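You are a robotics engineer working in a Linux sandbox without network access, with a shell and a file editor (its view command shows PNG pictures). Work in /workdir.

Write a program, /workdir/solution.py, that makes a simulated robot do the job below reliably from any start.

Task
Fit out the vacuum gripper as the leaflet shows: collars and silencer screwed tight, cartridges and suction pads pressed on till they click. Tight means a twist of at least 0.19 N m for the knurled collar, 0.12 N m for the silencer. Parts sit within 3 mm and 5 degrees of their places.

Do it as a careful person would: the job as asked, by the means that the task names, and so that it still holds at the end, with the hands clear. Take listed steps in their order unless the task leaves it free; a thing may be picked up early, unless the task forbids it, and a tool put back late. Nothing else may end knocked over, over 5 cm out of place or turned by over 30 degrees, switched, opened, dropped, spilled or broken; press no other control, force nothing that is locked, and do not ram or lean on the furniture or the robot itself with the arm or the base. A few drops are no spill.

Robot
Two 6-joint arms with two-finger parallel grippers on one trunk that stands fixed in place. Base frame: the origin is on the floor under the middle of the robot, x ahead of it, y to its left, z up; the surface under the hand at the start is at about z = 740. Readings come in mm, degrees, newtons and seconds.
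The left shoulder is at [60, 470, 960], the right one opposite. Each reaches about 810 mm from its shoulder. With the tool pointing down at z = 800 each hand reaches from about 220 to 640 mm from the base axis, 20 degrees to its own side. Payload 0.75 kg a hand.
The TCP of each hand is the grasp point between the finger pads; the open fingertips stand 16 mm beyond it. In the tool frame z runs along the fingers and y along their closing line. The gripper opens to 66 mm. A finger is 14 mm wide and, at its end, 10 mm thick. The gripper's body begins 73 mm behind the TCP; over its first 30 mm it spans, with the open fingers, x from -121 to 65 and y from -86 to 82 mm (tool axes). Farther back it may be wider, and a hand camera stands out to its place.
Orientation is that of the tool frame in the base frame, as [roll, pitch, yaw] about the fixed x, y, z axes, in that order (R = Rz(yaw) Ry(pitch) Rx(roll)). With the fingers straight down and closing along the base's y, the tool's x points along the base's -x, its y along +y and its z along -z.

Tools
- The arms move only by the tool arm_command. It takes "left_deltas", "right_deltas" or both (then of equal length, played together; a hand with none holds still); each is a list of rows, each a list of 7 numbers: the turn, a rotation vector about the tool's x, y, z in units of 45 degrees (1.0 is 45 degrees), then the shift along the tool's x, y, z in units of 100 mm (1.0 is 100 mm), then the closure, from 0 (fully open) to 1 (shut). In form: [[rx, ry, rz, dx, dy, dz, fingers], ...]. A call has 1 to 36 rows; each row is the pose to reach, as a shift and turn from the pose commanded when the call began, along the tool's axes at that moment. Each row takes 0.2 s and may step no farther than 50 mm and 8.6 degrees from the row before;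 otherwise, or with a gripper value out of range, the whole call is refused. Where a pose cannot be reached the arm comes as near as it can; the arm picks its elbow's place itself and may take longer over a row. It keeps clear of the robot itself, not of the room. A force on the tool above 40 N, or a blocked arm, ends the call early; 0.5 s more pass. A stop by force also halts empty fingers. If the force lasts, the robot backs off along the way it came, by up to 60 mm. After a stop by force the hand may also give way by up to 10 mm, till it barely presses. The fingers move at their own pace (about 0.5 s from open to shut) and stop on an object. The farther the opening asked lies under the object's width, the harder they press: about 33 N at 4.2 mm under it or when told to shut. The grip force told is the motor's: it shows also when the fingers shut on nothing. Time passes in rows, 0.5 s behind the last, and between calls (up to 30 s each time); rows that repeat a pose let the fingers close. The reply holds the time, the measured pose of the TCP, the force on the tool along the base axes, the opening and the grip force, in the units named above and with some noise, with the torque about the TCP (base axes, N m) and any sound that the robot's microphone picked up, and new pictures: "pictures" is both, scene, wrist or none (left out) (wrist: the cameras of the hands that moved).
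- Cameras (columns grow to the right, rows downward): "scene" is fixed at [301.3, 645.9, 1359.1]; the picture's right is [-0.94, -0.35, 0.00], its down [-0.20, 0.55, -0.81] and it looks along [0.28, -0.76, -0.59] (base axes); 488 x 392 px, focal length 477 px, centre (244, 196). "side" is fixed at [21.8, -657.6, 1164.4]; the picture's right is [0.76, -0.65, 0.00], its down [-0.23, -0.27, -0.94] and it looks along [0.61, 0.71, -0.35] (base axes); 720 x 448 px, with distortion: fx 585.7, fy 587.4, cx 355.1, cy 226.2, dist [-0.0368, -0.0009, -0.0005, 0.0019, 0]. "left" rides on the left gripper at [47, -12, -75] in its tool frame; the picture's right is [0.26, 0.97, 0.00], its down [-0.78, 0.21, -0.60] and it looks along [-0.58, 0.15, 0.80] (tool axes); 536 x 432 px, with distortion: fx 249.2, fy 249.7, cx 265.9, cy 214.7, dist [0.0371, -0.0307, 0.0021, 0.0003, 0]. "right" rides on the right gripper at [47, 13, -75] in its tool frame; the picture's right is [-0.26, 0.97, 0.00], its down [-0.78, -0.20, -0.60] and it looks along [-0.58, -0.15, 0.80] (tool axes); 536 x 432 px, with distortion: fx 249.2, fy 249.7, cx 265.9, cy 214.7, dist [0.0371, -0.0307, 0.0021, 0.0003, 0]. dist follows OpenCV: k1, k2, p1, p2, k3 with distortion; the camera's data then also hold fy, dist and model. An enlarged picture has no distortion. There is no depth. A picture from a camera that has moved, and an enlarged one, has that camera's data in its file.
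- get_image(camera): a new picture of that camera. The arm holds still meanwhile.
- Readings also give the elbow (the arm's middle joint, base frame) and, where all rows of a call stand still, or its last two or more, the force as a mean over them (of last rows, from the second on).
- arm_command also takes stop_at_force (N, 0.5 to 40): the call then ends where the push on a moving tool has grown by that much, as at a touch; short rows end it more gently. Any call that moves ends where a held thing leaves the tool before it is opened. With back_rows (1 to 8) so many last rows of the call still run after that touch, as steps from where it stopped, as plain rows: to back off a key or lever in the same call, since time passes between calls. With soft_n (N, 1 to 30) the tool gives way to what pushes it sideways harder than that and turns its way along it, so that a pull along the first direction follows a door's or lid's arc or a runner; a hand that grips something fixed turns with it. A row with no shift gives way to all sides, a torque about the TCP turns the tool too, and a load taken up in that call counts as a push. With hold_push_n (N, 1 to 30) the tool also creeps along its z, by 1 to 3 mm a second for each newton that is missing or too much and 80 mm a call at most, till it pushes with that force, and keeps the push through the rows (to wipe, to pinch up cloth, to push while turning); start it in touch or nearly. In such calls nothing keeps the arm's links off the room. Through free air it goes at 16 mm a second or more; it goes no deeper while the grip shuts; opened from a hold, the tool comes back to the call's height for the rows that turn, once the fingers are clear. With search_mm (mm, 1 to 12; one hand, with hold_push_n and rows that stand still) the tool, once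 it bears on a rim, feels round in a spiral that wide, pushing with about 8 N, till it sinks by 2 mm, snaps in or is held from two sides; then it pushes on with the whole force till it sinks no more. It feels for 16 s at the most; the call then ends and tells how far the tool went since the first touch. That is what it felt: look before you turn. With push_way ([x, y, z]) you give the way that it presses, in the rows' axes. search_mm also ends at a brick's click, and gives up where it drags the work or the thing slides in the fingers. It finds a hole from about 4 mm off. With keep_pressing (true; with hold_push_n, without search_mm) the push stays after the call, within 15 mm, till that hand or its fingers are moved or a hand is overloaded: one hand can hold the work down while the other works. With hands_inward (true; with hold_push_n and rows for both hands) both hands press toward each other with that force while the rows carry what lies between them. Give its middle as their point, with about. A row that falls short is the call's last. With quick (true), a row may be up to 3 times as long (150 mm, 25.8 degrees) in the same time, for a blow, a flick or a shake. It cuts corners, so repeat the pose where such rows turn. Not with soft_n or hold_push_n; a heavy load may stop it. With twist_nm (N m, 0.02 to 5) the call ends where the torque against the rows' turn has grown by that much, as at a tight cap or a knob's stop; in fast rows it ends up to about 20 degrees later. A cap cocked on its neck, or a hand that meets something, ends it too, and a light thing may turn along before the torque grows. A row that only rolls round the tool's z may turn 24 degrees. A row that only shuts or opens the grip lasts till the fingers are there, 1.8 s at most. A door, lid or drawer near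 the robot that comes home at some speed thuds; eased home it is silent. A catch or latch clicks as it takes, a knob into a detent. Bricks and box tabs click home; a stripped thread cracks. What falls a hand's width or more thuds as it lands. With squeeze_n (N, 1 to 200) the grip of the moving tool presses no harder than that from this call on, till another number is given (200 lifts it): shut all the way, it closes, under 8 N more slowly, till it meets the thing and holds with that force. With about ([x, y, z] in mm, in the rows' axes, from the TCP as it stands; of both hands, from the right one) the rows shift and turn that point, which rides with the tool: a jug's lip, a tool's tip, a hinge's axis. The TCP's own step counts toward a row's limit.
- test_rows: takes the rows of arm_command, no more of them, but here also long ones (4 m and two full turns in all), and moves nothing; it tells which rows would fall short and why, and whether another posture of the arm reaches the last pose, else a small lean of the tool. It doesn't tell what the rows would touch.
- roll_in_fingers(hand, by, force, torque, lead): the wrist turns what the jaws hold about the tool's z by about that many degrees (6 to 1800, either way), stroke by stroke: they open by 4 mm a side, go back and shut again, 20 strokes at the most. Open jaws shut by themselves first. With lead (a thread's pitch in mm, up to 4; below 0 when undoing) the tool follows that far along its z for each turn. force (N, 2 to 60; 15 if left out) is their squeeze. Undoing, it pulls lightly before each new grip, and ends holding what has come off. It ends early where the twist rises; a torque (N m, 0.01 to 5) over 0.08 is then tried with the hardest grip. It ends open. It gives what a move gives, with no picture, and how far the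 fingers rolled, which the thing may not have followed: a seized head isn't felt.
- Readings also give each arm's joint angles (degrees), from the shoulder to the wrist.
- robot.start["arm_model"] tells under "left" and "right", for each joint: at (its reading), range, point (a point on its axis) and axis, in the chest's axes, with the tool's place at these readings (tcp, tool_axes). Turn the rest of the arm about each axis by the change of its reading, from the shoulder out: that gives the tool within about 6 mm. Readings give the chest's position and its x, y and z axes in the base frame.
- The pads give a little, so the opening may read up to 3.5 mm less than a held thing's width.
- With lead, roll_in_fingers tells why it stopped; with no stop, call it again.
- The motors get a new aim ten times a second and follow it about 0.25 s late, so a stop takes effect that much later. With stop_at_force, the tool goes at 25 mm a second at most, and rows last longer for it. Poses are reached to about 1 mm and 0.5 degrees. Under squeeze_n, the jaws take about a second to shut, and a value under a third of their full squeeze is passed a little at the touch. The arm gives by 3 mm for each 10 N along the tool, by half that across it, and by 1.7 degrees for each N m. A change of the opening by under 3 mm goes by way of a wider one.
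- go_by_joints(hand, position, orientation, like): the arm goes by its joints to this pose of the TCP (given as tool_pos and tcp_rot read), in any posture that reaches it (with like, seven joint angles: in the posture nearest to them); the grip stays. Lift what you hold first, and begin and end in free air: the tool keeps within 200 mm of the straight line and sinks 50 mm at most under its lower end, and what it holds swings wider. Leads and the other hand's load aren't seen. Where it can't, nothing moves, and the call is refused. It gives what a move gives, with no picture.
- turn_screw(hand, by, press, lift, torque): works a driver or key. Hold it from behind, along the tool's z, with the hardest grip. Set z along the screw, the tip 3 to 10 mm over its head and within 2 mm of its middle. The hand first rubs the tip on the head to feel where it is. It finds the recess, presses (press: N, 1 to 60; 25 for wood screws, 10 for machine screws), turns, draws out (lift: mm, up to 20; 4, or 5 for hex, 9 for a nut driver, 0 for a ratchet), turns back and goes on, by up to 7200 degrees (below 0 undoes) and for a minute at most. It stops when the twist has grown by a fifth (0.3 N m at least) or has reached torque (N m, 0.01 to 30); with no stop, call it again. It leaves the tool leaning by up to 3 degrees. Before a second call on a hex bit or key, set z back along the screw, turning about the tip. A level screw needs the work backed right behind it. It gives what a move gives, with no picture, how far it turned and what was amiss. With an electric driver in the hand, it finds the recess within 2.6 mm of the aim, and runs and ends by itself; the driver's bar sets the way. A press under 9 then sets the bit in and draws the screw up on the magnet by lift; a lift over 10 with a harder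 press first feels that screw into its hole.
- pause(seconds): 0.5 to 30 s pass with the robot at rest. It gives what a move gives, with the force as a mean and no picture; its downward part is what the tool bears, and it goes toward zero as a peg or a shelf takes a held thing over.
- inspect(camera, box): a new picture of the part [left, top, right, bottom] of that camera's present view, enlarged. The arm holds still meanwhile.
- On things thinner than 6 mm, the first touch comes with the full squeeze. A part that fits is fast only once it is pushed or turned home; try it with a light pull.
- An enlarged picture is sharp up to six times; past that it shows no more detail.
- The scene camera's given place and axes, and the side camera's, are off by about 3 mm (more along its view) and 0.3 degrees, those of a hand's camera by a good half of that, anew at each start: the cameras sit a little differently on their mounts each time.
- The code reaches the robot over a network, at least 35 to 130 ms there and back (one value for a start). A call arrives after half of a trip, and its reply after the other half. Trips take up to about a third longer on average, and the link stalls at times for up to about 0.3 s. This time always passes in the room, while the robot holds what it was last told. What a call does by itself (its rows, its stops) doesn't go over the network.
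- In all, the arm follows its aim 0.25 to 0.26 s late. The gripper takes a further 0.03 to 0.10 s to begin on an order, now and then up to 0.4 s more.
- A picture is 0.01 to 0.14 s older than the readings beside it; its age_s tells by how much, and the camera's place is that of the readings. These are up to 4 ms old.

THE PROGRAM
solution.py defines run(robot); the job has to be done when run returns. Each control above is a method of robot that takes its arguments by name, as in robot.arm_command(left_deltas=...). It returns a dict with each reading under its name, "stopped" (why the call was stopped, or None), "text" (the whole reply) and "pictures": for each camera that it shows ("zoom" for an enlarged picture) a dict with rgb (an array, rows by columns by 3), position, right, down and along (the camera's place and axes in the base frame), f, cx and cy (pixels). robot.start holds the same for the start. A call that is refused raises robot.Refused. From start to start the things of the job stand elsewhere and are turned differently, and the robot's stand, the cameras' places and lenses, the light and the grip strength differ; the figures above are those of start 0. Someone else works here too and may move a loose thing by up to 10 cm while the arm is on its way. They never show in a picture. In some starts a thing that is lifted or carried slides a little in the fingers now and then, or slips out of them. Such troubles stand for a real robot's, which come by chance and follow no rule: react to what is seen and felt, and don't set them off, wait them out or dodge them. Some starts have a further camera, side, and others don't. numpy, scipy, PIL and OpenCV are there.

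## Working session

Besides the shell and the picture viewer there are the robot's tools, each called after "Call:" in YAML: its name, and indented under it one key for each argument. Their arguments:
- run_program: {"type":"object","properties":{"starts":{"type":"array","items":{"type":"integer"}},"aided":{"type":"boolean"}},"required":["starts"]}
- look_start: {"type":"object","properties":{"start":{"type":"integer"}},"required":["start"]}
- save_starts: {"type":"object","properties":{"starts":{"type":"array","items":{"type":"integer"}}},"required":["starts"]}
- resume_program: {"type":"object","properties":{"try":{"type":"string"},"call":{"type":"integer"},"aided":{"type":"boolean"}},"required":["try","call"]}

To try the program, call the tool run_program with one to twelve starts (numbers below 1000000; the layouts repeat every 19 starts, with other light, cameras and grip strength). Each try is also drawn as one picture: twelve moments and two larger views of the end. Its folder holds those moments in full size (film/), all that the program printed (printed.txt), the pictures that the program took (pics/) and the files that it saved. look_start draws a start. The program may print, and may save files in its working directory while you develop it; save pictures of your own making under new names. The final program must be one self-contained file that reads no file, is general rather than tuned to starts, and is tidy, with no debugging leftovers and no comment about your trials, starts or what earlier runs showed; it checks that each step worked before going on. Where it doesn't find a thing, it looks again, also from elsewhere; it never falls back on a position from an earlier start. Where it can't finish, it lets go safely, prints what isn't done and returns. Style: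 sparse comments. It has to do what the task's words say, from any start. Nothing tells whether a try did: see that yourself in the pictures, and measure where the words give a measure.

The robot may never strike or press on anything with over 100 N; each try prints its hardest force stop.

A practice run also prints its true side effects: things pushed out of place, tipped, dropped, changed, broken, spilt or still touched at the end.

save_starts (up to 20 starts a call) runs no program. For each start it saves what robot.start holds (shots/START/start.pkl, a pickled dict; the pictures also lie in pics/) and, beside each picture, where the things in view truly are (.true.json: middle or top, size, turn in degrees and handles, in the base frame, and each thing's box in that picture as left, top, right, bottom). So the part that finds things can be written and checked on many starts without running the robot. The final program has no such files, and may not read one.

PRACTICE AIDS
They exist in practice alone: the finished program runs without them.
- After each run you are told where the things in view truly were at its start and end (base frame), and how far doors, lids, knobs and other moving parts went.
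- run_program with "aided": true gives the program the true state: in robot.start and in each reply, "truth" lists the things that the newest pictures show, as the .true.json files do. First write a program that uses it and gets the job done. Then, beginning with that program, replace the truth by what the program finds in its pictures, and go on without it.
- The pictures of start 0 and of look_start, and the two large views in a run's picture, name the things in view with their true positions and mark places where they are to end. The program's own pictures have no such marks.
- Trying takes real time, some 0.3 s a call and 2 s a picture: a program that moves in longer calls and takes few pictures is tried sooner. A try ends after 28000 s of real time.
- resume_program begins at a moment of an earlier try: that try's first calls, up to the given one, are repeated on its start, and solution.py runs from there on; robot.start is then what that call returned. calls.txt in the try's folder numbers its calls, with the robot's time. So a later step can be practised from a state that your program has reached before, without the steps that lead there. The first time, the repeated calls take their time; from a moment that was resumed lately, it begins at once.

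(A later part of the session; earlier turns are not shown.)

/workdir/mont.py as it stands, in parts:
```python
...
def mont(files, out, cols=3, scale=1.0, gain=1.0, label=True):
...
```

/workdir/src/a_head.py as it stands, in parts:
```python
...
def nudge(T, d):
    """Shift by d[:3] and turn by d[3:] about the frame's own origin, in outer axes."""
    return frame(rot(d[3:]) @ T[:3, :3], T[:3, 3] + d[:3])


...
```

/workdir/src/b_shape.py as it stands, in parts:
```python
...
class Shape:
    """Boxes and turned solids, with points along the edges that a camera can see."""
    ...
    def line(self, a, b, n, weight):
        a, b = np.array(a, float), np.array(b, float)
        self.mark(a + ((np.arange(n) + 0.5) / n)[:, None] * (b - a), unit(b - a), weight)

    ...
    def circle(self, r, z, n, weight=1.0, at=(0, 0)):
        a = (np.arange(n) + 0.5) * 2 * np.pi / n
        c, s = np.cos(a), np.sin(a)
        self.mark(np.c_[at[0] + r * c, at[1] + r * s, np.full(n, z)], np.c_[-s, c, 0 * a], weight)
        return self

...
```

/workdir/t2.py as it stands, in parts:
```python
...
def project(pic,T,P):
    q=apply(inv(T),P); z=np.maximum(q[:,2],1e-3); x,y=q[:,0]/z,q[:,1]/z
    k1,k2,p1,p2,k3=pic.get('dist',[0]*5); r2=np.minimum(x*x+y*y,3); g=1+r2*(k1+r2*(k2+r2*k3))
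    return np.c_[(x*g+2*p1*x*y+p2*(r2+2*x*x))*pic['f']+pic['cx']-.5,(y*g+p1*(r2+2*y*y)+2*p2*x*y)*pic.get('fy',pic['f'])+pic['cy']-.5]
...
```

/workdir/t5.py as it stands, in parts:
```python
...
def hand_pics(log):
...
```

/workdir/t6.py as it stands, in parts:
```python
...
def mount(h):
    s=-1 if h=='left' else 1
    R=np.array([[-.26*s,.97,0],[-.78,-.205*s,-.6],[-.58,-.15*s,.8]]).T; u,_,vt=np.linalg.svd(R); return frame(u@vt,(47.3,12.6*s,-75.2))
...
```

```bash
cd /workdir && cat t4.py t5.py t6.py t7.py t2.py tools.py mont.py && python3 -c "
import pickle
p=pickle.load(open('par2.pkl','rb'))
print(type(p))
p=p if isinstance(p,dict) else p[0]
print({k:round(float(v),2) for k,v in p.items()})"
```

```text
from t2 import *
import sys
def tone(pic):
    return cv2.GaussianBlur(np.sqrt(pic['rgb'].astype(np.float32)+12),(0,0),0.7)
def profiles(img,uv,n,L):
    d=np.arange(-L-1,L+2,dtype=np.float32); t=np.c_[-n[:,1],n[:,0]]; acc=0
    for o in (-1.2,0,1.2):
        P=(uv+o*t)[:,None]+d[None,:,None]*n[:,None]
        acc=acc+cv2.remap(img,P[...,0].astype(np.float32),P[...,1].astype(np.float32),cv2.INTER_LINEAR,borderMode=cv2.BORDER_REPLICATE)
    return np.linalg.norm(acc[:,2:]-acc[:,:-2],axis=2)/3
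def match(img,uv,n,L,sig):
    g=profiles(img,uv,n,L); a,b,c=g[:,:-2],g[:,1:-1],g[:,2:]
    pk=(b>a)&(b>=c); off=np.arange(-L+1,L)+np.where(pk,0.5*(a-c)/np.minimum(a-2*b+c,-1e-6),0)
    sc=pk*b/(b+1.5)*np.exp(-.5*(off/sig)**2); i=sc.argmax(1); r=np.arange(len(i))
    return off[r,i],sc[r,i]
def calibrate(pics,PAR,free,cams,sched,maskf=None,prior=3.0):
    for L,sig in sched:
        sc=scene(PAR); scs=[scene({**PAR,k:PAR[k]+(1e-3 if k in('fa','sa','qa') else 0.05)}) for k in free]
        ids=sorted(cams); nP=len(free)+6*len(ids); H=np.zeros((nP,nP)); rows=[]
        for pic,cid in pics:
            R,c,K,D=camRK(pic); T=nudge(frame(R,c),cams[cid]['d']); eye=T[:3,3]; E=world(sc,eye); uv=project(pic,T,E[:,:3]); h,w=pic['rgb'].shape[:2]
            v=visible(sc,E,eye)&(uv>4).all(1)&(uv[:,0]<w-5)&(uv[:,1]<h-5)&(apply(inv(T),E[:,:3])[:,2]>20)
            if maskf: v&=~maskf(pic,uv)
            t=unit(project(pic,T,E[v,:3]+0.1*E[v,3:6])-uv[v]); n=np.c_[t[:,1],-t[:,0]]
            off,q=match(pic.setdefault('tone',tone(pic)),uv[v],n,L,sig)
            J=np.zeros((v.sum(),nP))
            for j,s2 in enumerate(scs): J[:,j]=((project(pic,T,world(s2,eye)[v,:3])-uv[v])*n).sum(1)/(1e-3 if free[j] in('fa','sa','qa') else 0.05)
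            for j in range(6):
                d=np.zeros(6); d[j]=1e-4; J[:,len(free)+6*ids.index(cid)+j]=((project(pic,nudge(T,d),E[v,:3])-uv[v])*n).sum(1)/1e-4
            rows.append((J,off,q*E[v,6]))
        J,r,w0=[np.concatenate(x) for x in zip(*rows)]
        pr=np.r_[[1/(0.02 if k in('fa','sa','qa') else prior)**2 for k in free],np.concatenate([1/np.array(cams[c]['s'])**2 for c in ids])]
        x0=np.r_[np.zeros(len(free)),np.concatenate([cams[c]['d'] for c in ids])]; x=np.zeros(nP)
        for it in range(8):
            w=w0/(1+((r-J@x)/(sig/3))**2); H=J.T@(J*w[:,None])+np.diag(pr); x=np.linalg.solve(H,J.T@(w*r)-pr*x0)
        for j,k in enumerate(free): PAR[k]+=x[j]
        for i,c in enumerate(ids): cams[c]['d']=cams[c]['d']+x[len(free)+6*i:len(free)+6*i+6]
        print(L,sig,'med res',np.median(abs(r-J@x)).round(2),len(r))
    sd=np.sqrt(np.diag(np.linalg.inv(H)))
    print(' '.join(f'{k}={PAR[k]:.2f}({sd[j]:.2f})' for j,k in enumerate(free)))
if __name__=='__main__':
    pics=[(loadpic(f'runs/004_start0/pics/{i:03d}_zoom.png'),'side') for i in range(4,11)]+[(loadpic(f'runs/002_start0/pics/{i:03d}_zoom.png'),'side' if i<12 else 'scene') for i in (10,11,13,14,15)]
    cams={c:dict(d=np.zeros(6),s=[2,2,2,.005,.005,.005]) for c in('side','scene')}
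    calibrate(pics,PAR,['fx','fy','fa','sx','sy','sa','qx','qy','qa'],cams,[(14,8),(10,5)])
    free=[k for k in PAR if k not in('Lh','Lhz','bl','sh','ch','ph','sbx','sby','pbx','pby','eh','fh','mh','top')]
    calibrate(pics,PAR,free,cams,[(12,7),(10,5),(6,3),(5,2),(5,2)])
    print(cams); pickle.dump((PAR,cams),open('par.pkl','wb'))
    ims=[]
    for i in (1,3,4,6,7,8,9,10,11):
        p,cid=pics[i]; R,c,K,D=camRK(p); ims.append(draw(p,nudge(frame(R,c),cams[cid]['d']),scene(PAR)))
    mont(ims,'v/a.png',3,0.95)
from t4 import *
from kin0 import rpy
st,log=pickle.load(open('runs/003_start0/log.pkl','rb'))
def hand_pics(log):
    out=[]; last=None
    for name,tag,kw,r in log:
        if 'left_tool_pos' in r: last=r
        for cam,p in r.get('pictures',{}).items():
            h=kw.get('camera')
            if h in('left','right'):
                p['tool']=frame(rpy(last[h+'_tcp_rot']),last[h+'_tool_pos']); p['open']=last[h+'_opening']; p['hand']=h; p['zoom']=cam=='zoom'; p['q']=last[h+'_joint angles']; out.append(p)
    return out
def finger(o,s):
    return np.array([(x*w,s*(o/2+y),z) for z,w,y0,y1 in FING for x in(-1,1) for y in(y0,y1)],float)
FING=((16.5,6,0,2.5),(-38,25,3.5,23),(-47,32,4,25),(-58,32,4.5,25))
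if __name__=='__main__':
    P=hand_pics(log); print(log[4][3].keys())
    ims=[]
    for p in P:
        R,c,K,D=camRK(p); M=inv(p['tool'])@frame(R,c)
        if p['zoom']: continue
        print(p['hand'],p['open'],M[:3,3],M[:3,2])
        im=p['rgb'].copy()
        for s in(-1,1):
            V=finger(p['open'],s); V=V[cv2.convexHull((apply(inv(M),V)[:,:2]/apply(inv(M),V)[:,2:]).astype(np.float32),returnPoints=False)[:,0]]
            pts=np.concatenate([a+np.linspace(0,1,30)[:,None]*(b-a) for a,b in zip(V,np.roll(V,1,0))])
            uv=project(p,M,pts); cv2.polylines(im,[np.round(uv*16).astype(np.int32)],False,(255,0,255),1,cv2.LINE_AA,4)
        ims.append(np.clip(im*1.3,0,255).astype(np.uint8))
    mont([ims[i] for i in(0,7,12,13,14,15)],'v/a.png',3,1.2)
from t5 import *
exec(open('src/d_see.py').read())
import time
PAR,cams=pickle.load(open('par.pkl','rb'))
def mount(h):
    s=-1 if h=='left' else 1
    R=np.array([[-.26*s,.97,0],[-.78,-.205*s,-.6],[-.58,-.15*s,.8]]).T; u,_,vt=np.linalg.svd(R); return frame(u@vt,(47.3,12.6*s,-75.2))
FSEC=((18.5,6,0,2.5),(-36,23,3.5,23),(-46,30,4,24),(-58,30,4.5,24))
def fingers(o,M):
    return [apply(inv(M),np.array([(x*w,s*(o/2+y),z) for z,w,y0,y1 in sec for x in(-1,1) for y in(y0,y1)],float)) for s in(-1,1) for sec in(FSEC[:2],FSEC[1:])]
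def show(fit):
    im=fit.view.rgb.copy(); uv,n,_=fit.flow()
    for u,h in zip(uv,fit.hits): cv2.circle(im,tuple(np.round(u*16).astype(int)),14,(0,255,0) if h>.4 else (255,0,255),-1,cv2.LINE_AA,4)
    return im
if __name__=='__main__':
    PAR.update(top=64.3,btop=64.3,bz1=48.6,at=17)
    sc=scene(PAR); B=[Body(sc[0][1],[(sc[0][0],np.eye(4))])]
    for a,b in((1,10),(10,18)): B.append(Body(sc[a][1],[(s,inv(sc[a][1])@T) for s,T in sc[a:b]],on_table(1,.3)))
    P=hand_pics(log); ims=[]; out=[]
    for p in P:
        t0=time.time(); v=View(p); M=mount(p['hand'])
        f=Fit(v,v.pose,np.diag([6,6,6,3*DEG,3*DEG,3*DEG]),B,fingers=fingers(p['open'],M)).run()
        e=gap(f.eye@inv(M),v.pose@inv(M)); print(p['hand'],int(p['zoom']),np.array(p['q']).round(),'tool err',e[:3],e[3:]/DEG,'sc %.2f'%f.score,len(f.rows),'%.2fs'%(time.time()-t0))
        if not p['zoom']: ims.append(show(f))
        out.append((p,gap(f.eye,v.pose)))
    pickle.dump(out,open('hp.pkl','wb'))
    mont(ims[:12],'v/a.png',4,.95)
from t6 import *
out=pickle.load(open('hp.pkl','rb'))[:24]
pics=[(loadpic(f'runs/004_start0/pics/{i:03d}_zoom.png'),'side') for i in range(4,11)]+[(loadpic(f'runs/002_start0/pics/{i:03d}_zoom.png'),'side' if i<12 else 'scene') for i in (10,11,13,14,15)]
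for i,(p,d) in enumerate(out):
    cid='h%02d'%(i//2); pics.append((p,cid))
    if not p['zoom']: cams[cid]=dict(d=d,s=[30,30,30,.2,.2,.2])
    else: p['position']=out[i-1][0]['position']; p['right']=out[i-1][0]['right']; p['down']=out[i-1][0]['down']; p['along']=out[i-1][0]['along']
def maskf(p,uv):
    if 'hand' not in p: return np.zeros(len(uv),bool)
    xy=(uv-[p['cx'],p['cy']])/p['f']
    return behind_fingers(np.c_[xy,np.ones(len(xy))]*100,fingers(p['open'],mount(p['hand'])),0.03)
PAR.update(top=64.3,btop=64.3,bz1=48.6,at=17,px=50,py=88,ry=44,ppx=-78,ppx2=-4,ppy=36,cpx=80,cpy=48,ai=74,ao=102,bl=74)
free=[k for k in PAR if k not in('Lh','Lhz','bl','sh','ch','ph','eh','fh','mh','px','py','ry','ppx','ppx2','ppy','cpx','cpy','pt','bz0')]
calibrate(pics,PAR,free,cams,[(8,4),(6,3),(5,2),(5,2),(4,1.5)],maskf)
pickle.dump((PAR,cams),open('par2.pkl','wb'))
ims=[]
for i in (4,6,15,25,29,35):
    p,cid=pics[i]; R,c,K,D=camRK(p); ims.append(draw(p,nudge(frame(R,c),cams[cid]['d']),scene(PAR),1.3 if i>11 else 1))
mont(ims,'v/a.png',3,0.95)
for i in range(0,24,2):
    p=out[i][0]; M=mount(p['hand']); R,c,K,D=camRK(p); T=frame(R,c); e=gap(nudge(T,cams['h%02d'%(i//2)]['d'])@inv(M),T@inv(M)); print(p['hand'],np.array(p['q']).round(),e[:3],e[3:]/DEG)
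from tools import *
exec(open('calib_shapes.py').read())
from mont import mont
def project(pic,T,P):
    q=apply(inv(T),P); z=np.maximum(q[:,2],1e-3); x,y=q[:,0]/z,q[:,1]/z
    k1,k2,p1,p2,k3=pic.get('dist',[0]*5); r2=np.minimum(x*x+y*y,3); g=1+r2*(k1+r2*(k2+r2*k3))
    return np.c_[(x*g+2*p1*x*y+p2*(r2+2*x*x))*pic['f']+pic['cx']-.5,(y*g+p1*(r2+2*y*y)+2*p2*x*y)*pic.get('fy',pic['f'])+pic['cy']-.5]
def world(sc,eye):
    out=[]
    for s,T in sc:
        e=s.outline(apply(inv(T),eye)); out.append(np.c_[apply(T,e[:,:3]),e[:,3:6]@T[:3,:3].T,e[:,6]])
    return np.vstack(out)
def visible(sc,E,eye):
    v=E[:,6]>0
    for s,T in sc: v&=~s.hides(apply(inv(T),E[:,:3]),apply(inv(T),eye))
    return v
def draw(pic,T,sc,k=1):
    E=world(sc,T[:3,3]); v=visible(sc,E,T[:3,3]); uv=project(pic,T,E[v,:3])
    im=cv2.resize(pic['rgb'],None,fx=k,fy=k,interpolation=cv2.INTER_CUBIC)
    for u in uv:
        if abs(u).max()<3000: cv2.circle(im,tuple(np.round(((u+.5)*k-.5)*16).astype(int)),20,(255,0,255),-1,cv2.LINE_AA,4)
    return im
if __name__=='__main__':
    ims=[]
    for f in ['004_start0/pics/005','004_start0/pics/007','004_start0/pics/008','004_start0/pics/010','002_start0/pics/010','002_start0/pics/011','002_start0/pics/013','002_start0/pics/014','002_start0/pics/015']:
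        p=loadpic(f'runs/{f}_zoom.png'); R,c,K,D=camRK(p); ims.append(draw(p,frame(R,c),scene(PAR)))
    mont(ims,'v/a.png',3,0.95)
import numpy as np, json, pickle, cv2
from PIL import Image
from scipy.spatial.transform import Rotation as Rot
np.set_printoptions(precision=2, suppress=True, linewidth=200)
def loadpic(path):
    d=json.load(open(path.replace('.png','.json'))); d['rgb']=np.asarray(Image.open(path).convert('RGB')); return d
def camRK(p):
    R=np.array([p['right'],p['down'],p['along']],float).T
    u,_,vt=np.linalg.svd(R); R=u@vt
    K=np.array([[p['f'],0,p['cx']],[0,p.get('fy',p['f']),p['cy']],[0,0,1.]])
    return R,np.array(p['position'],float),K,np.array(p.get('dist',[0]*5),float)
def ray(p,uv):
    R,c,K,D=camRK(p)
    n=cv2.undistortPoints(np.array([[uv]],float),K,D)[0,0]
    d=R@np.array([n[0],n[1],1]); return c,d/np.linalg.norm(d)
def tri(obs):
    A=np.zeros((3,3)); b=np.zeros(3); rs=[]
    for p,uv in obs:
        c,d=ray(p,uv); M=np.eye(3)-np.outer(d,d); A+=M; b+=M@c; rs.append((c,M))
    x=np.linalg.solve(A,b); return x,[round(float(np.linalg.norm(M@(x-c))),1) for c,M in rs]
def onz(p,uv,z):
    c,d=ray(p,uv); return c+d*(z-c[2])/d[2]
import sys, numpy as np
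from PIL import Image, ImageDraw
def mont(files, out, cols=3, scale=1.0, gain=1.0, label=True):
    ims=[Image.open(f).convert('RGB') if isinstance(f,str) else Image.fromarray(f) for f in files]
    ims=[im.resize((int(im.width*scale),int(im.height*scale)),Image.LANCZOS) for im in ims]
    w=max(i.width for i in ims); h=max(i.height for i in ims)
    rows=(len(ims)+cols-1)//cols
    M=Image.new('RGB',(w*cols,h*rows))
    for k,im in enumerate(ims):
        if gain!=1.0:
            im=Image.fromarray(np.clip(np.asarray(im)*gain,0,255).astype(np.uint8))
        if label:
            d=ImageDraw.Draw(im); d.text((3,3),files[k].split('/')[-1] if isinstance(files[k],str) else str(k),fill=(255,255,0))
        M.paste(im,((k%cols)*w,(k//cols)*h))
    M.save(out)
if __name__=='__main__':
    out=sys.argv[1]; cols=int(sys.argv[2]); scale=float(sys.argv[3]); gain=float(sys.argv[4])
    mont(sys.argv[5:],out,cols,scale,gain)
<class 'tuple'>
{'top': 64.22, 'btop': 63.25, 'rz': 64.34, 'bw': 22.0, 'bl': 74.0, 'bt': 21.98, 'ax': 67.75, 'ai': 73.55, 'ao': 102.91, 'at': 17.91, 'px': 50.0, 'py': 88.0, 'ry': 44.0, 'rro': 13.29, 'rri': 9.09, 'yro': 13.44, 'yri': 6.48, 'hr': 5.13, 'plx': 49.12, 'ply': 59.52, 'plt': 8.05, 'pr': 4.79, 'pt': 35.5, 'br0': 4.03, 'bz0': 41.13, 'br1': 1.88, 'bz1': 48.31, 'sr': 9.08, 'si': 4.9, 'sh': 22.0, 'cr': 11.98, 'ci': 5.01, 'ch': 12.0, 'Lr': 20.91, 'Lb': 19.16, 'Lz1': 24.81, 'Lz2': 16.43, 'Ls': 7.94, 'Sr': 14.93, 'Sb': 13.7, 'ph': 36.0, 'Lh': 3.0, 'Lhz': 29.0, 'er': 10.19, 'et': 8.63, 'ed': 3.8, 'eh': 42.0, 'fh': 36.0, 'mr': 9.92, 'mt': 7.55, 'mh': 52.0, 'sbx': 114.47, 'sby': 64.32, 'sbh': 14.61, 'pbx': 114.16, 'pby': 74.44, 'pbh': 13.9, 'pbs': 51.21, 'pbt': 25.77, 'ppx': -78.0, 'ppx2': -4.0, 'ppy': 36.0, 'cpx': 80.0, 'cpy': 48.0, 'fx': 510.2, 'fy': 19.41, 'fa':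 -0.0, 'sx': 568.13, 'sy': 204.22, 'sa': -0.07, 'qx': 532.75, 'qy': -237.78, 'qa': -0.2}
```

View /workdir/start0/pics/000_scene.png

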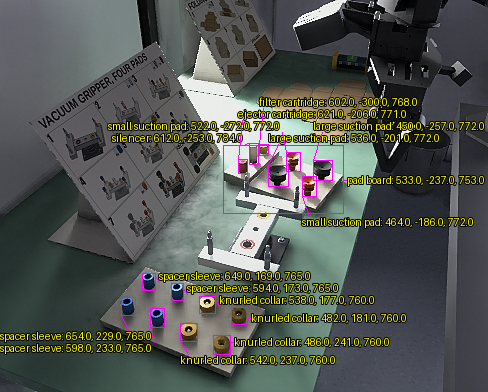

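View /workdir/start0/pics/000_side.png

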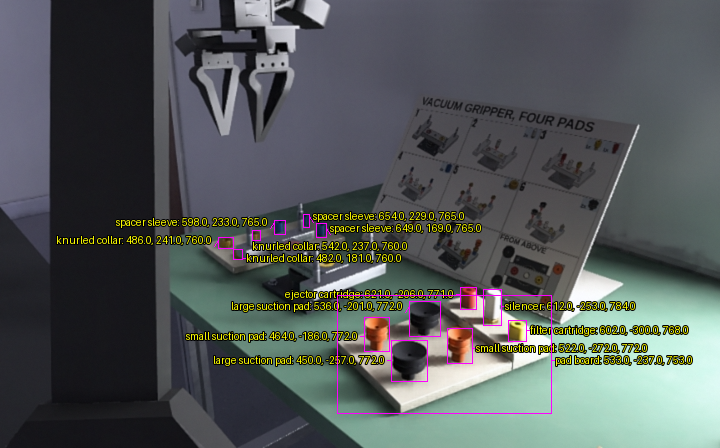

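```bash
cd /workdir && ls shots/0 shots/0/pics shots/3/pics; python3 -c "
import pickle
from mont import mont
ims=[]
for n in range(19):
    s=pickle.load(open(f'shots/{n}/start.pkl','rb'))
    ims.append(s['pictures']['scene']['rgb'])
    p=s['pictures']['scene']
    print(n,list(s['pictures']),p['position'],p['along'],p['f'],p['rgb'].shape,s['left_tool_pos'],s['right_tool_pos'])
mont(ims[:12],'v/a.png',4,0.95,1.2)
mont(ims[12:],'v/b.png',4,0.95,1.2)
"
```

```text
shots/0:
pics
start.pkl

shots/0/pics:
000_left.json
000_left.png
000_left.true.json
000_right.json
000_right.png
000_right.true.json
000_scene.json
000_scene.png
000_scene.true.json
000_side.json
000_side.png
000_side.true.json

shots/3/pics:
000_left.json
000_left.png
000_left.true.json
000_right.json
000_right.png
000_right.true.json
000_scene.json
000_scene.png
000_scene.true.json
000_side.json
000_side.png
000_side.true.json
0 ['scene', 'right', 'left', 'side'] [ 301.3  645.9 1359.1] [ 0.2807 -0.758  -0.5888] 477.2 (392, 488, 3) [312.1, 166.5, 1097.2] [337.9, -99.3, 1044.5]
1 ['scene', 'right', 'left', 'side'] [ 450.6 -117.2 1782.4] [-0.0455  0.0932 -0.9946] 435.1 (392, 488, 3) [307.1, 175.5, 1068.9] [323.4, -139.7, 1022.9]
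2 ['scene', 'right', 'left', 'side'] [ 240.6 -302.6 1912.5] [ 0.2254  0.3292 -0.9169] 538.5 (392, 488, 3) [309.8, 167.8, 1101.1] [343.2, -696.5, 1057.3]
3 ['scene', 'right', 'left', 'side'] [ 269.7 -234.6 1908.4] [ 0.2125  0.2584 -0.9424] 538.5 (392, 488, 3) [364.6, 203.1, 1041.6] [344.9, -692.0, 997.2]
4 ['scene', 'right', 'left', 'side'] [ 530.3 -214.1 1803.2] [-0.1714  0.1484 -0.974 ] 445.6 (392, 488, 3) [346.0, 69.9, 1000.5] [360.3, -211.1, 1036.0]
5 ['scene', 'right', 'left', 'side'] [ 118.8 -199.3 1883.4] [ 0.3515  0.1679 -0.921 ] 538.5 (392, 488, 3) [263.5, 117.6, 1071.6] [327.9, -712.5, 1030.1]
6 ['scene', 'right', 'left', 'side'] [ 209.9  394.5 1903.3] [ 0.2688 -0.3233 -0.9073] 520.5 (392, 488, 3) [320.5, 720.4, 991.0] [329.9, -126.2, 1052.9]
7 ['scene', 'right', 'left', 'side'] [ 549.3 -244.4 1707.6] [-0.2067  0.2094 -0.9557] 458.4 (392, 488, 3) [334.7, 111.1, 1044.9] [303.5, -179.9, 1108.5]
8 ['scene', 'right', 'left', 'side'] [ 349.2  118.5 1750.9] [ 0.1501 -0.1601 -0.9756] 442.7 (392, 488, 3) [318.6, 153.0, 1044.3] [276.1, -80.8, 1068.1]
9 ['scene', 'right', 'left', 'side'] [ 569.4 -625.3 1524.6] [-0.0743  0.6796 -0.7299] 471.4 (392, 488, 3) [355.6, 218.9, 1074.1] [336.8, -102.8, 999.2]
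10 ['scene', 'right', 'left', 'side'] [ 251.9 -180.  1914.9] [ 0.2258  0.1387 -0.9642] 473.2 (392, 488, 3) [305.1, 180.2, 1111.1] [337.0, -704.8, 1044.4]
11 ['scene', 'right', 'left', 'side'] [ 369.6  322.2 1937.7] [ 0.0756 -0.2851 -0.9555] 538.5 (392, 488, 3) [311.1, 729.8, 990.5] [378.4, -174.0, 999.6]
12 ['scene', 'right', 'left', 'side'] [ 182.4  -96.2 1782.9] [ 0.3038  0.277  -0.9116] 538.5 (392, 488, 3) [392.8, 316.4, 1072.4] [283.9, -52.8, 1067.5]
13 ['scene', 'right', 'left', 'side'] [ 588.2  -44.4 1773.8] [-0.1267  0.0448 -0.9909] 456.9 (392, 488, 3) [305.2, 180.1, 1070.1] [334.6, -108.5, 1049.5]
14 ['scene', 'right', 'left', 'side'] [ 209.2  348.  1897.5] [ 0.2621 -0.2839 -0.9223] 538.5 (392, 488, 3) [294.4, 746.5, 1059.1] [338.5, -97.9, 1033.5]
15 ['scene', 'right', 'left', 'side'] [ 597.9 -185.3 1803. ] [-0.2414  0.1424 -0.9599] 471.3 (392, 488, 3) [287.1, 27.7, 1049.3] [299.9, -186.0, 1120.4]
16 ['scene', 'right', 'left', 'side'] [ 351.1 -214.8 1936.4] [ 0.1172  0.1929 -0.9742] 502.4 (392, 488, 3) [316.3, 159.6, 1048.8] [357.7, -675.0, 989.0]
17 ['scene', 'right', 'left', 'side'] [ 258.2 -233.9 1927.9] [ 0.2265  0.2402 -0.9439] 538.5 (392, 488, 3) [302.5, 183.0, 1111.3] [417.1, -763.6, 990.9]
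18 ['scene', 'right', 'left', 'side'] [ 128.9 -221.8 1897.8] [ 0.3131  0.242  -0.9184] 538.5 (392, 488, 3) [413.5, 219.9, 998.5] [338.8, -701.4, 1060.9]
```

View /workdir/v/a.png

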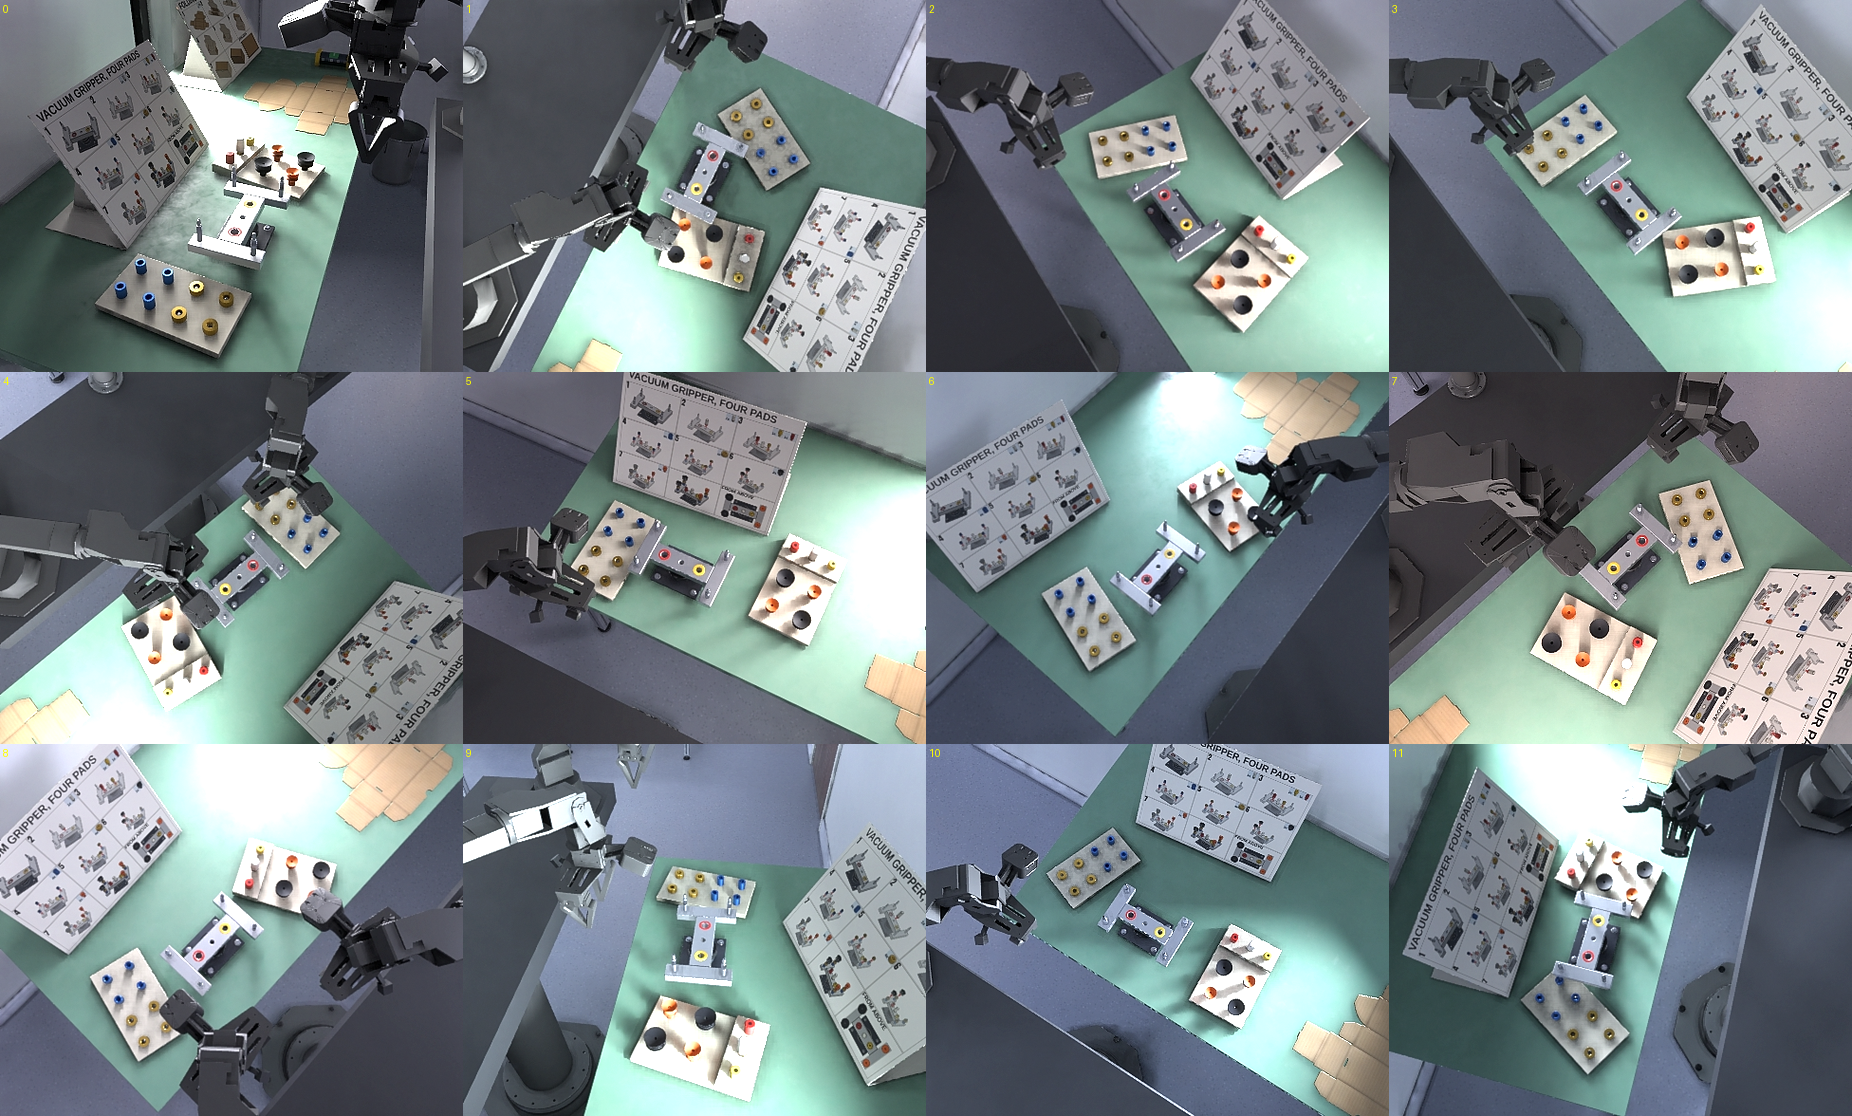

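View /workdir/v/b.png

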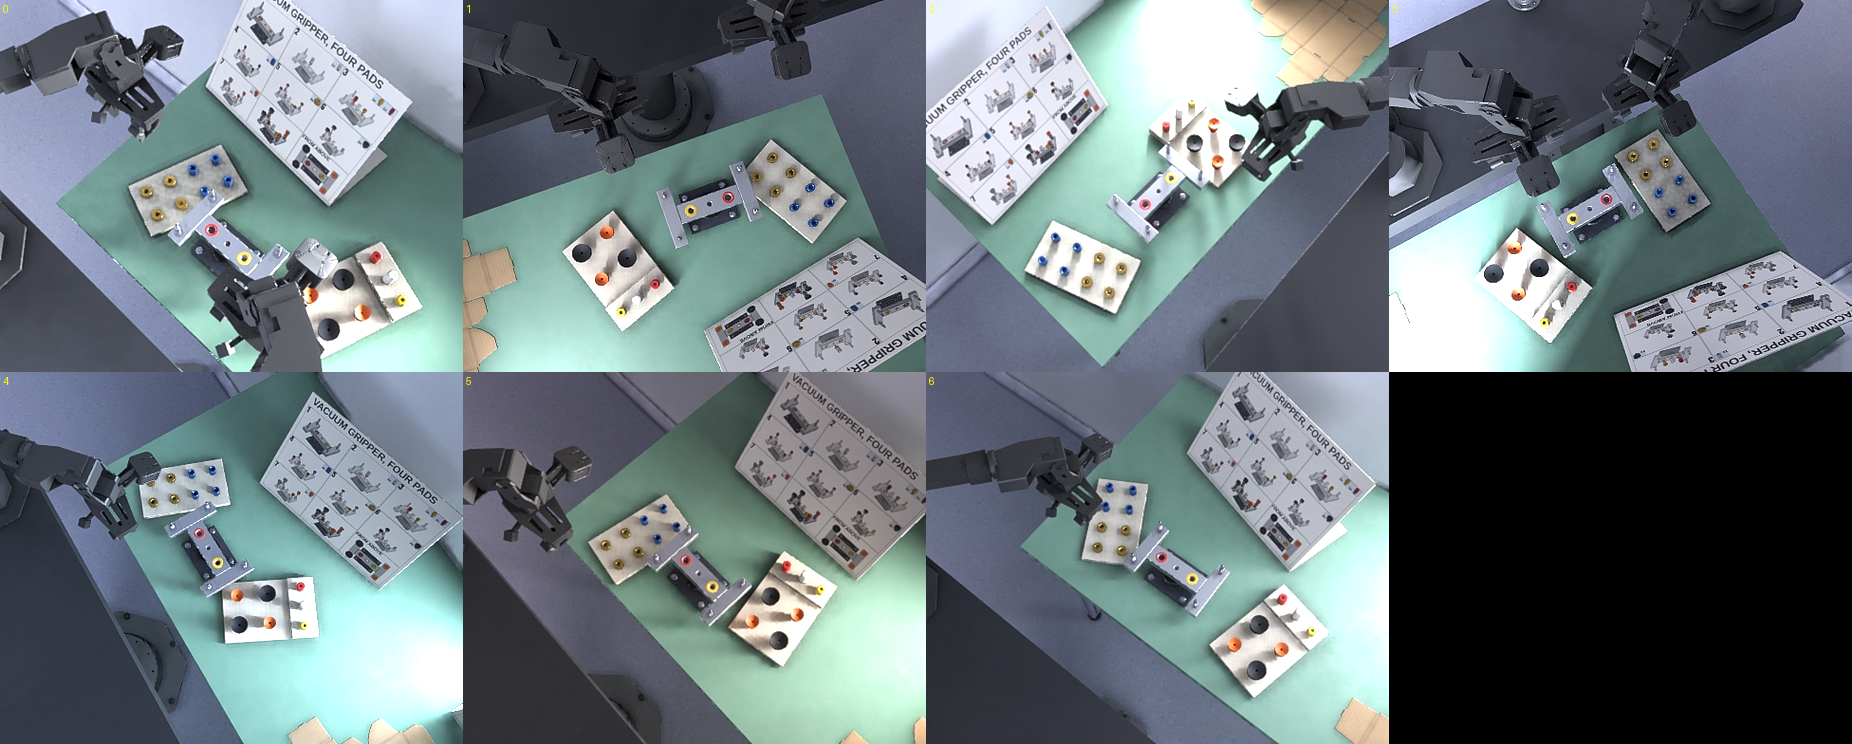

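```bash
cd /workdir && python3 -c "
import pickle,numpy as np,cv2
from mont import mont
ims=[]
for h in ('left','right'):
    A=[]
    for n in range(19):
        s=pickle.load(open(f'shots/{n}/start.pkl','rb')); A.append(s['pictures'][h]['rgb'])
        if h=='left' and n<6: p=s['pictures'][h]; print(p['f'],p['fy'],p['cx'],p['cy'],p['dist'],p['rgb'].shape,s['left_opening'])
    for n in (2,8):
        ims.append(cv2.resize((255*(A[n][100:432,60:476]/255.)**0.6).astype(np.uint8),None,fx=2.2,fy=2.2,interpolation=cv2.INTER_CUBIC))
mont(ims,'v/a.png',2,1)
"; ls runs/003_start0/pics | head -80 | tr '\n' ' '
```

```text
249.2 249.7 265.9 214.7 [ 0.0371 -0.0307  0.0021  0.0003  0.    ] (432, 536, 3) 66.1
249.2 249.7 265.9 214.7 [ 0.0371 -0.0307  0.0021  0.0003  0.    ] (432, 536, 3) 66.1
249.2 249.7 265.9 214.7 [ 0.0371 -0.0307  0.0021  0.0003  0.    ] (432, 536, 3) 65.9
249.2 249.7 265.9 214.7 [ 0.0371 -0.0307  0.0021  0.0003  0.    ] (432, 536, 3) 65.9
249.2 249.7 265.9 214.7 [ 0.0371 -0.0307  0.0021  0.0003  0.    ] (432, 536, 3) 66.0
249.2 249.7 265.9 214.7 [ 0.0371 -0.0307  0.0021  0.0003  0.    ] (432, 536, 3) 65.9
000_left.json 000_left.png 000_right.json 000_right.png 000_scene.json 000_scene.png 000_side.json 000_side.png 005_left.json 005_left.png 006_zoom.json 006_zoom.png 009_left.json 009_left.png 010_zoom.json 010_zoom.png 013_left.json 013_left.png 014_zoom.json 014_zoom.png 018_left.json 018_left.png 019_zoom.json 019_zoom.png 022_left.json 022_left.png 023_zoom.json 023_zoom.png 027_left.json 027_left.png 028_zoom.json 028_zoom.png 031_left.json 031_left.png 032_zoom.json 032_zoom.png 088_right.json 088_right.png 089_zoom.json 089_zoom.png 092_right.json 092_right.png 093_zoom.json 093_zoom.png 097_right.json 097_right.png 098_zoom.json 098_zoom.png 101_right.json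 101_right.png 102_zoom.json 102_zoom.png 106_right.json 106_right.png 107_zoom.json 107_zoom.png 109_right.json 109_right.png 111_right.json 111_right.png 113_right.json 113_right.png 116_right.json 116_right.png 
```

View /workdir/v/a.png

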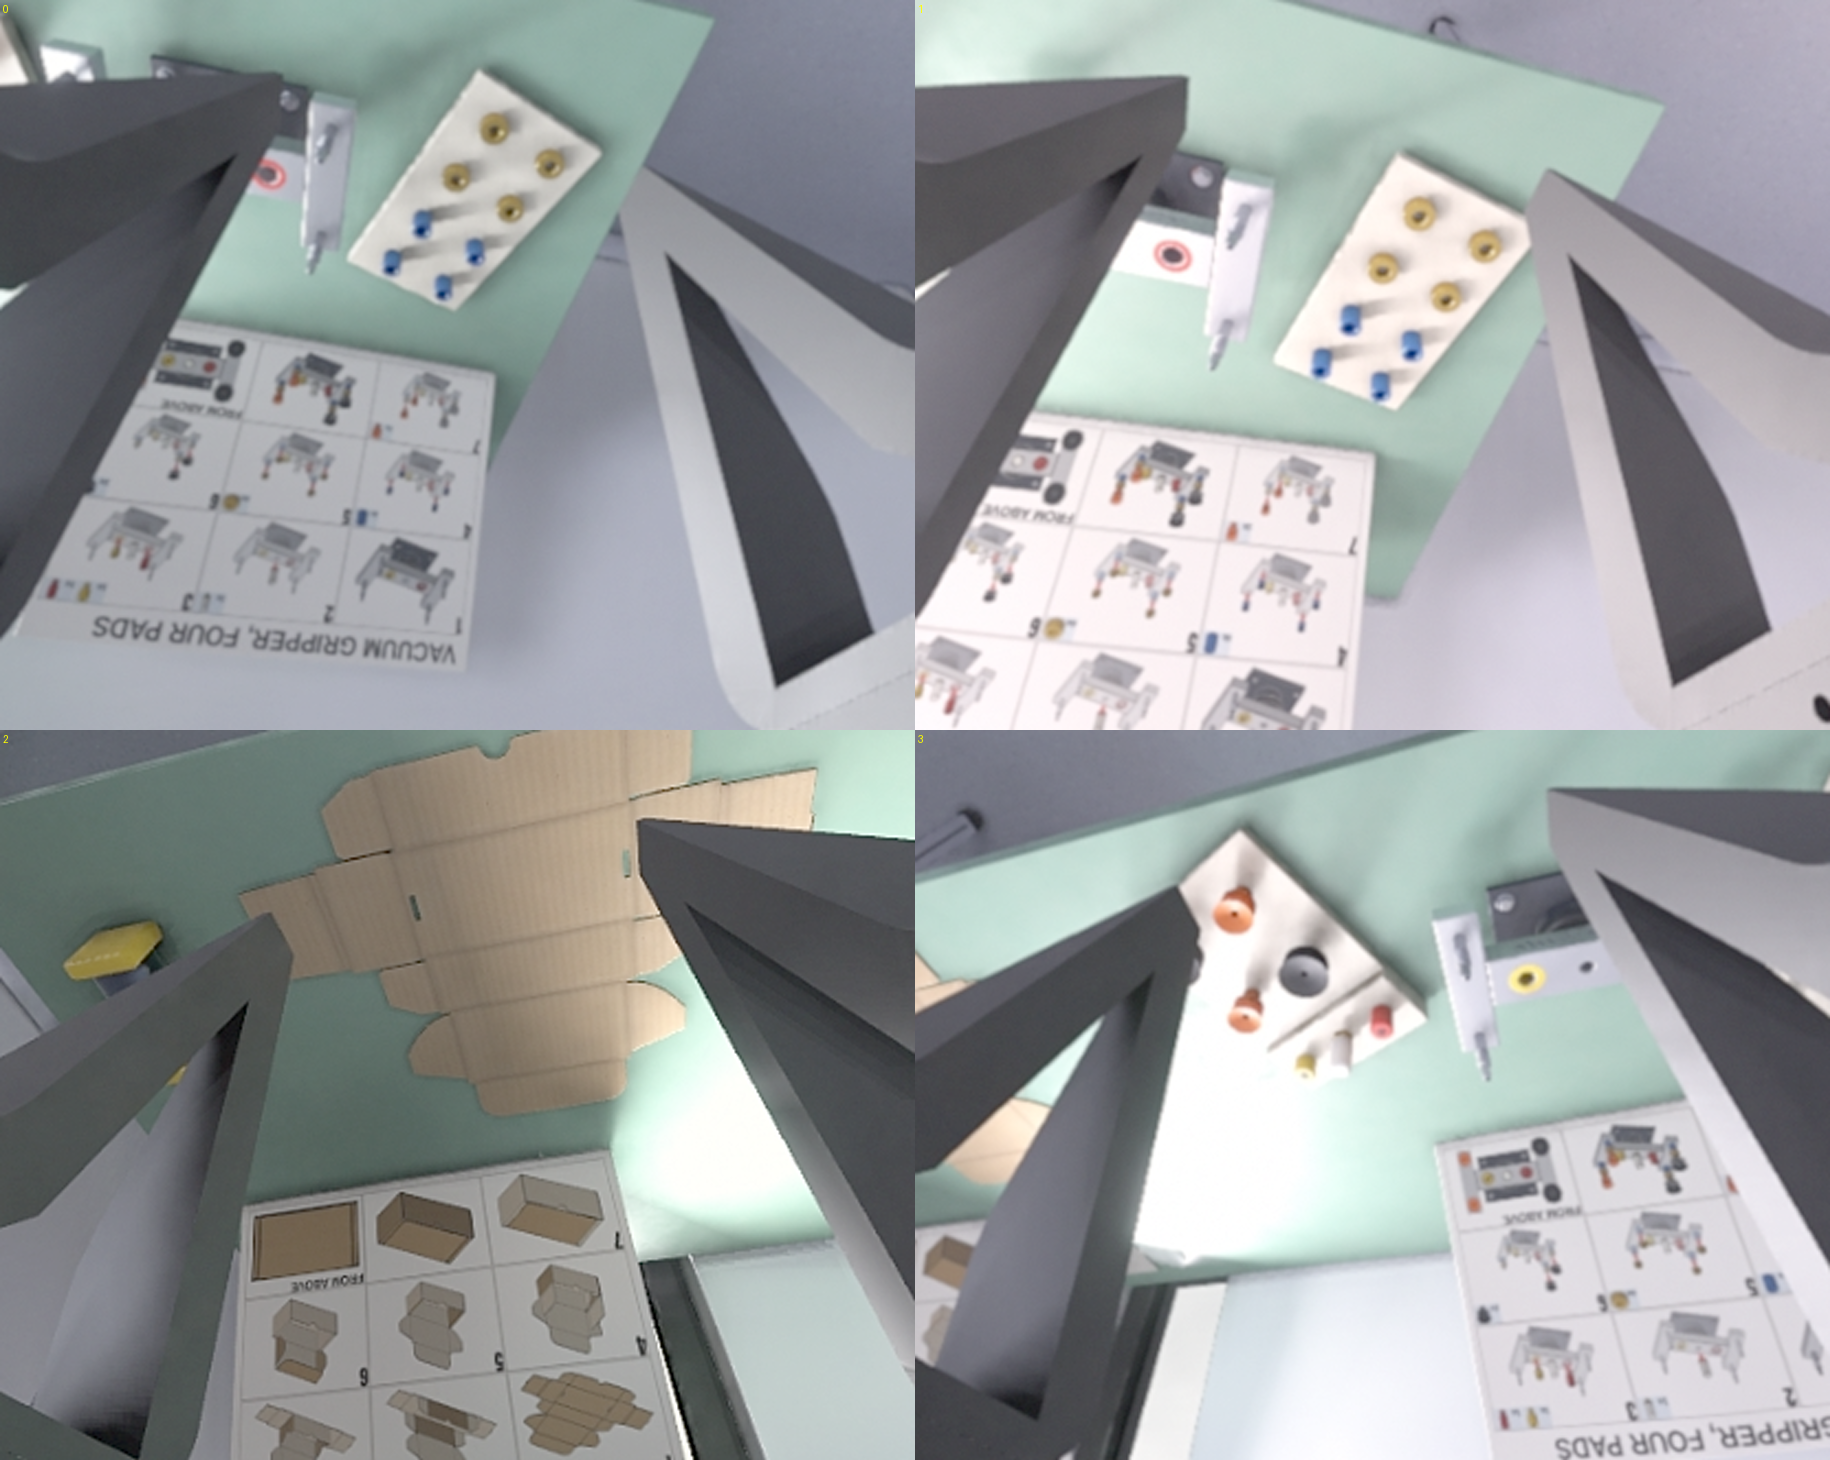

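```bash
cd /workdir && cat > t8.py <<'EOF'
from t6 import *
def edges(g,o):
    S=Shape()
    for s in(-1,1):
        y=lambda v:s*(o/2+v)
        z1=-25
        S.line((-g['w0'],y(0),g['zt']),(-g['w1'],y(g['y1']),z1),20,1)
        S.line((-g['w0'],y(0),g['zt']),(g['w0'],y(0),g['zt']),6,1)
        S.line((g['w0'],y(0),g['zt']),(g['w1'],y(g['y1']),z1),14,1)
        S.line((g['w0'],y(g['t0']),g['zt']),(g['w1'],y(g['t1']),z1),20,1)
        S.line((0,y(0),g['za']),(-g['w2'],y(g['y1']),z1),12,1)
        S.line((0,y(0),g['za']),(g['w2'],y(g['y1']),z1),12,1)
    return S.edges
G=dict(w0=5,w1=19,zt=17,y1=0,t0=2,t1=16,za=0,w2=9)
pics=[]
for n in range(19):
    s=pickle.load(open(f'shots/{n}/start.pkl','rb'))
    for h in('left','right'):
        p=s['pictures'][h]; p['open']=s[h+'_opening']; p['hand']=h; pics.append((p,h+str(n)))
for p in hand_pics(log):
    if not p['zoom']: pics.append((p,p['hand']+'0'))
print([p['open'] for p,c in pics[38:]])
def drawf(p,d,G,k=2):
    E=edges(G,p['open']); uv=project(p,nudge(mount(p['hand']),d),E[:,:3])
    im=cv2.resize((255*(p['rgb']/255.)**.6).astype(np.uint8),None,fx=k,fy=k,interpolation=cv2.INTER_CUBIC)
    for u in uv: cv2.circle(im,tuple(np.round(((u+.5)*k-.5)*16).astype(int)),20,(255,0,255),-1,cv2.LINE_AA,4)
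    return im[90*k:400*k,30*k:500*k]
if __name__=='__main__':
    mont([drawf(pics[i][0],np.zeros(6),G) for i in(4,17,len(pics)-3,len(pics)-2)],'v/a.png',2,1)
EOF
python3 t8.py
```

```text
[66.1, 66.1, 66.1, 66.1, 66.1, 66.1, 66.1, 66.0, 66.0, 66.0, 66.0, 66.0, 46.0, 26.0, 13.0, 0.0]
```

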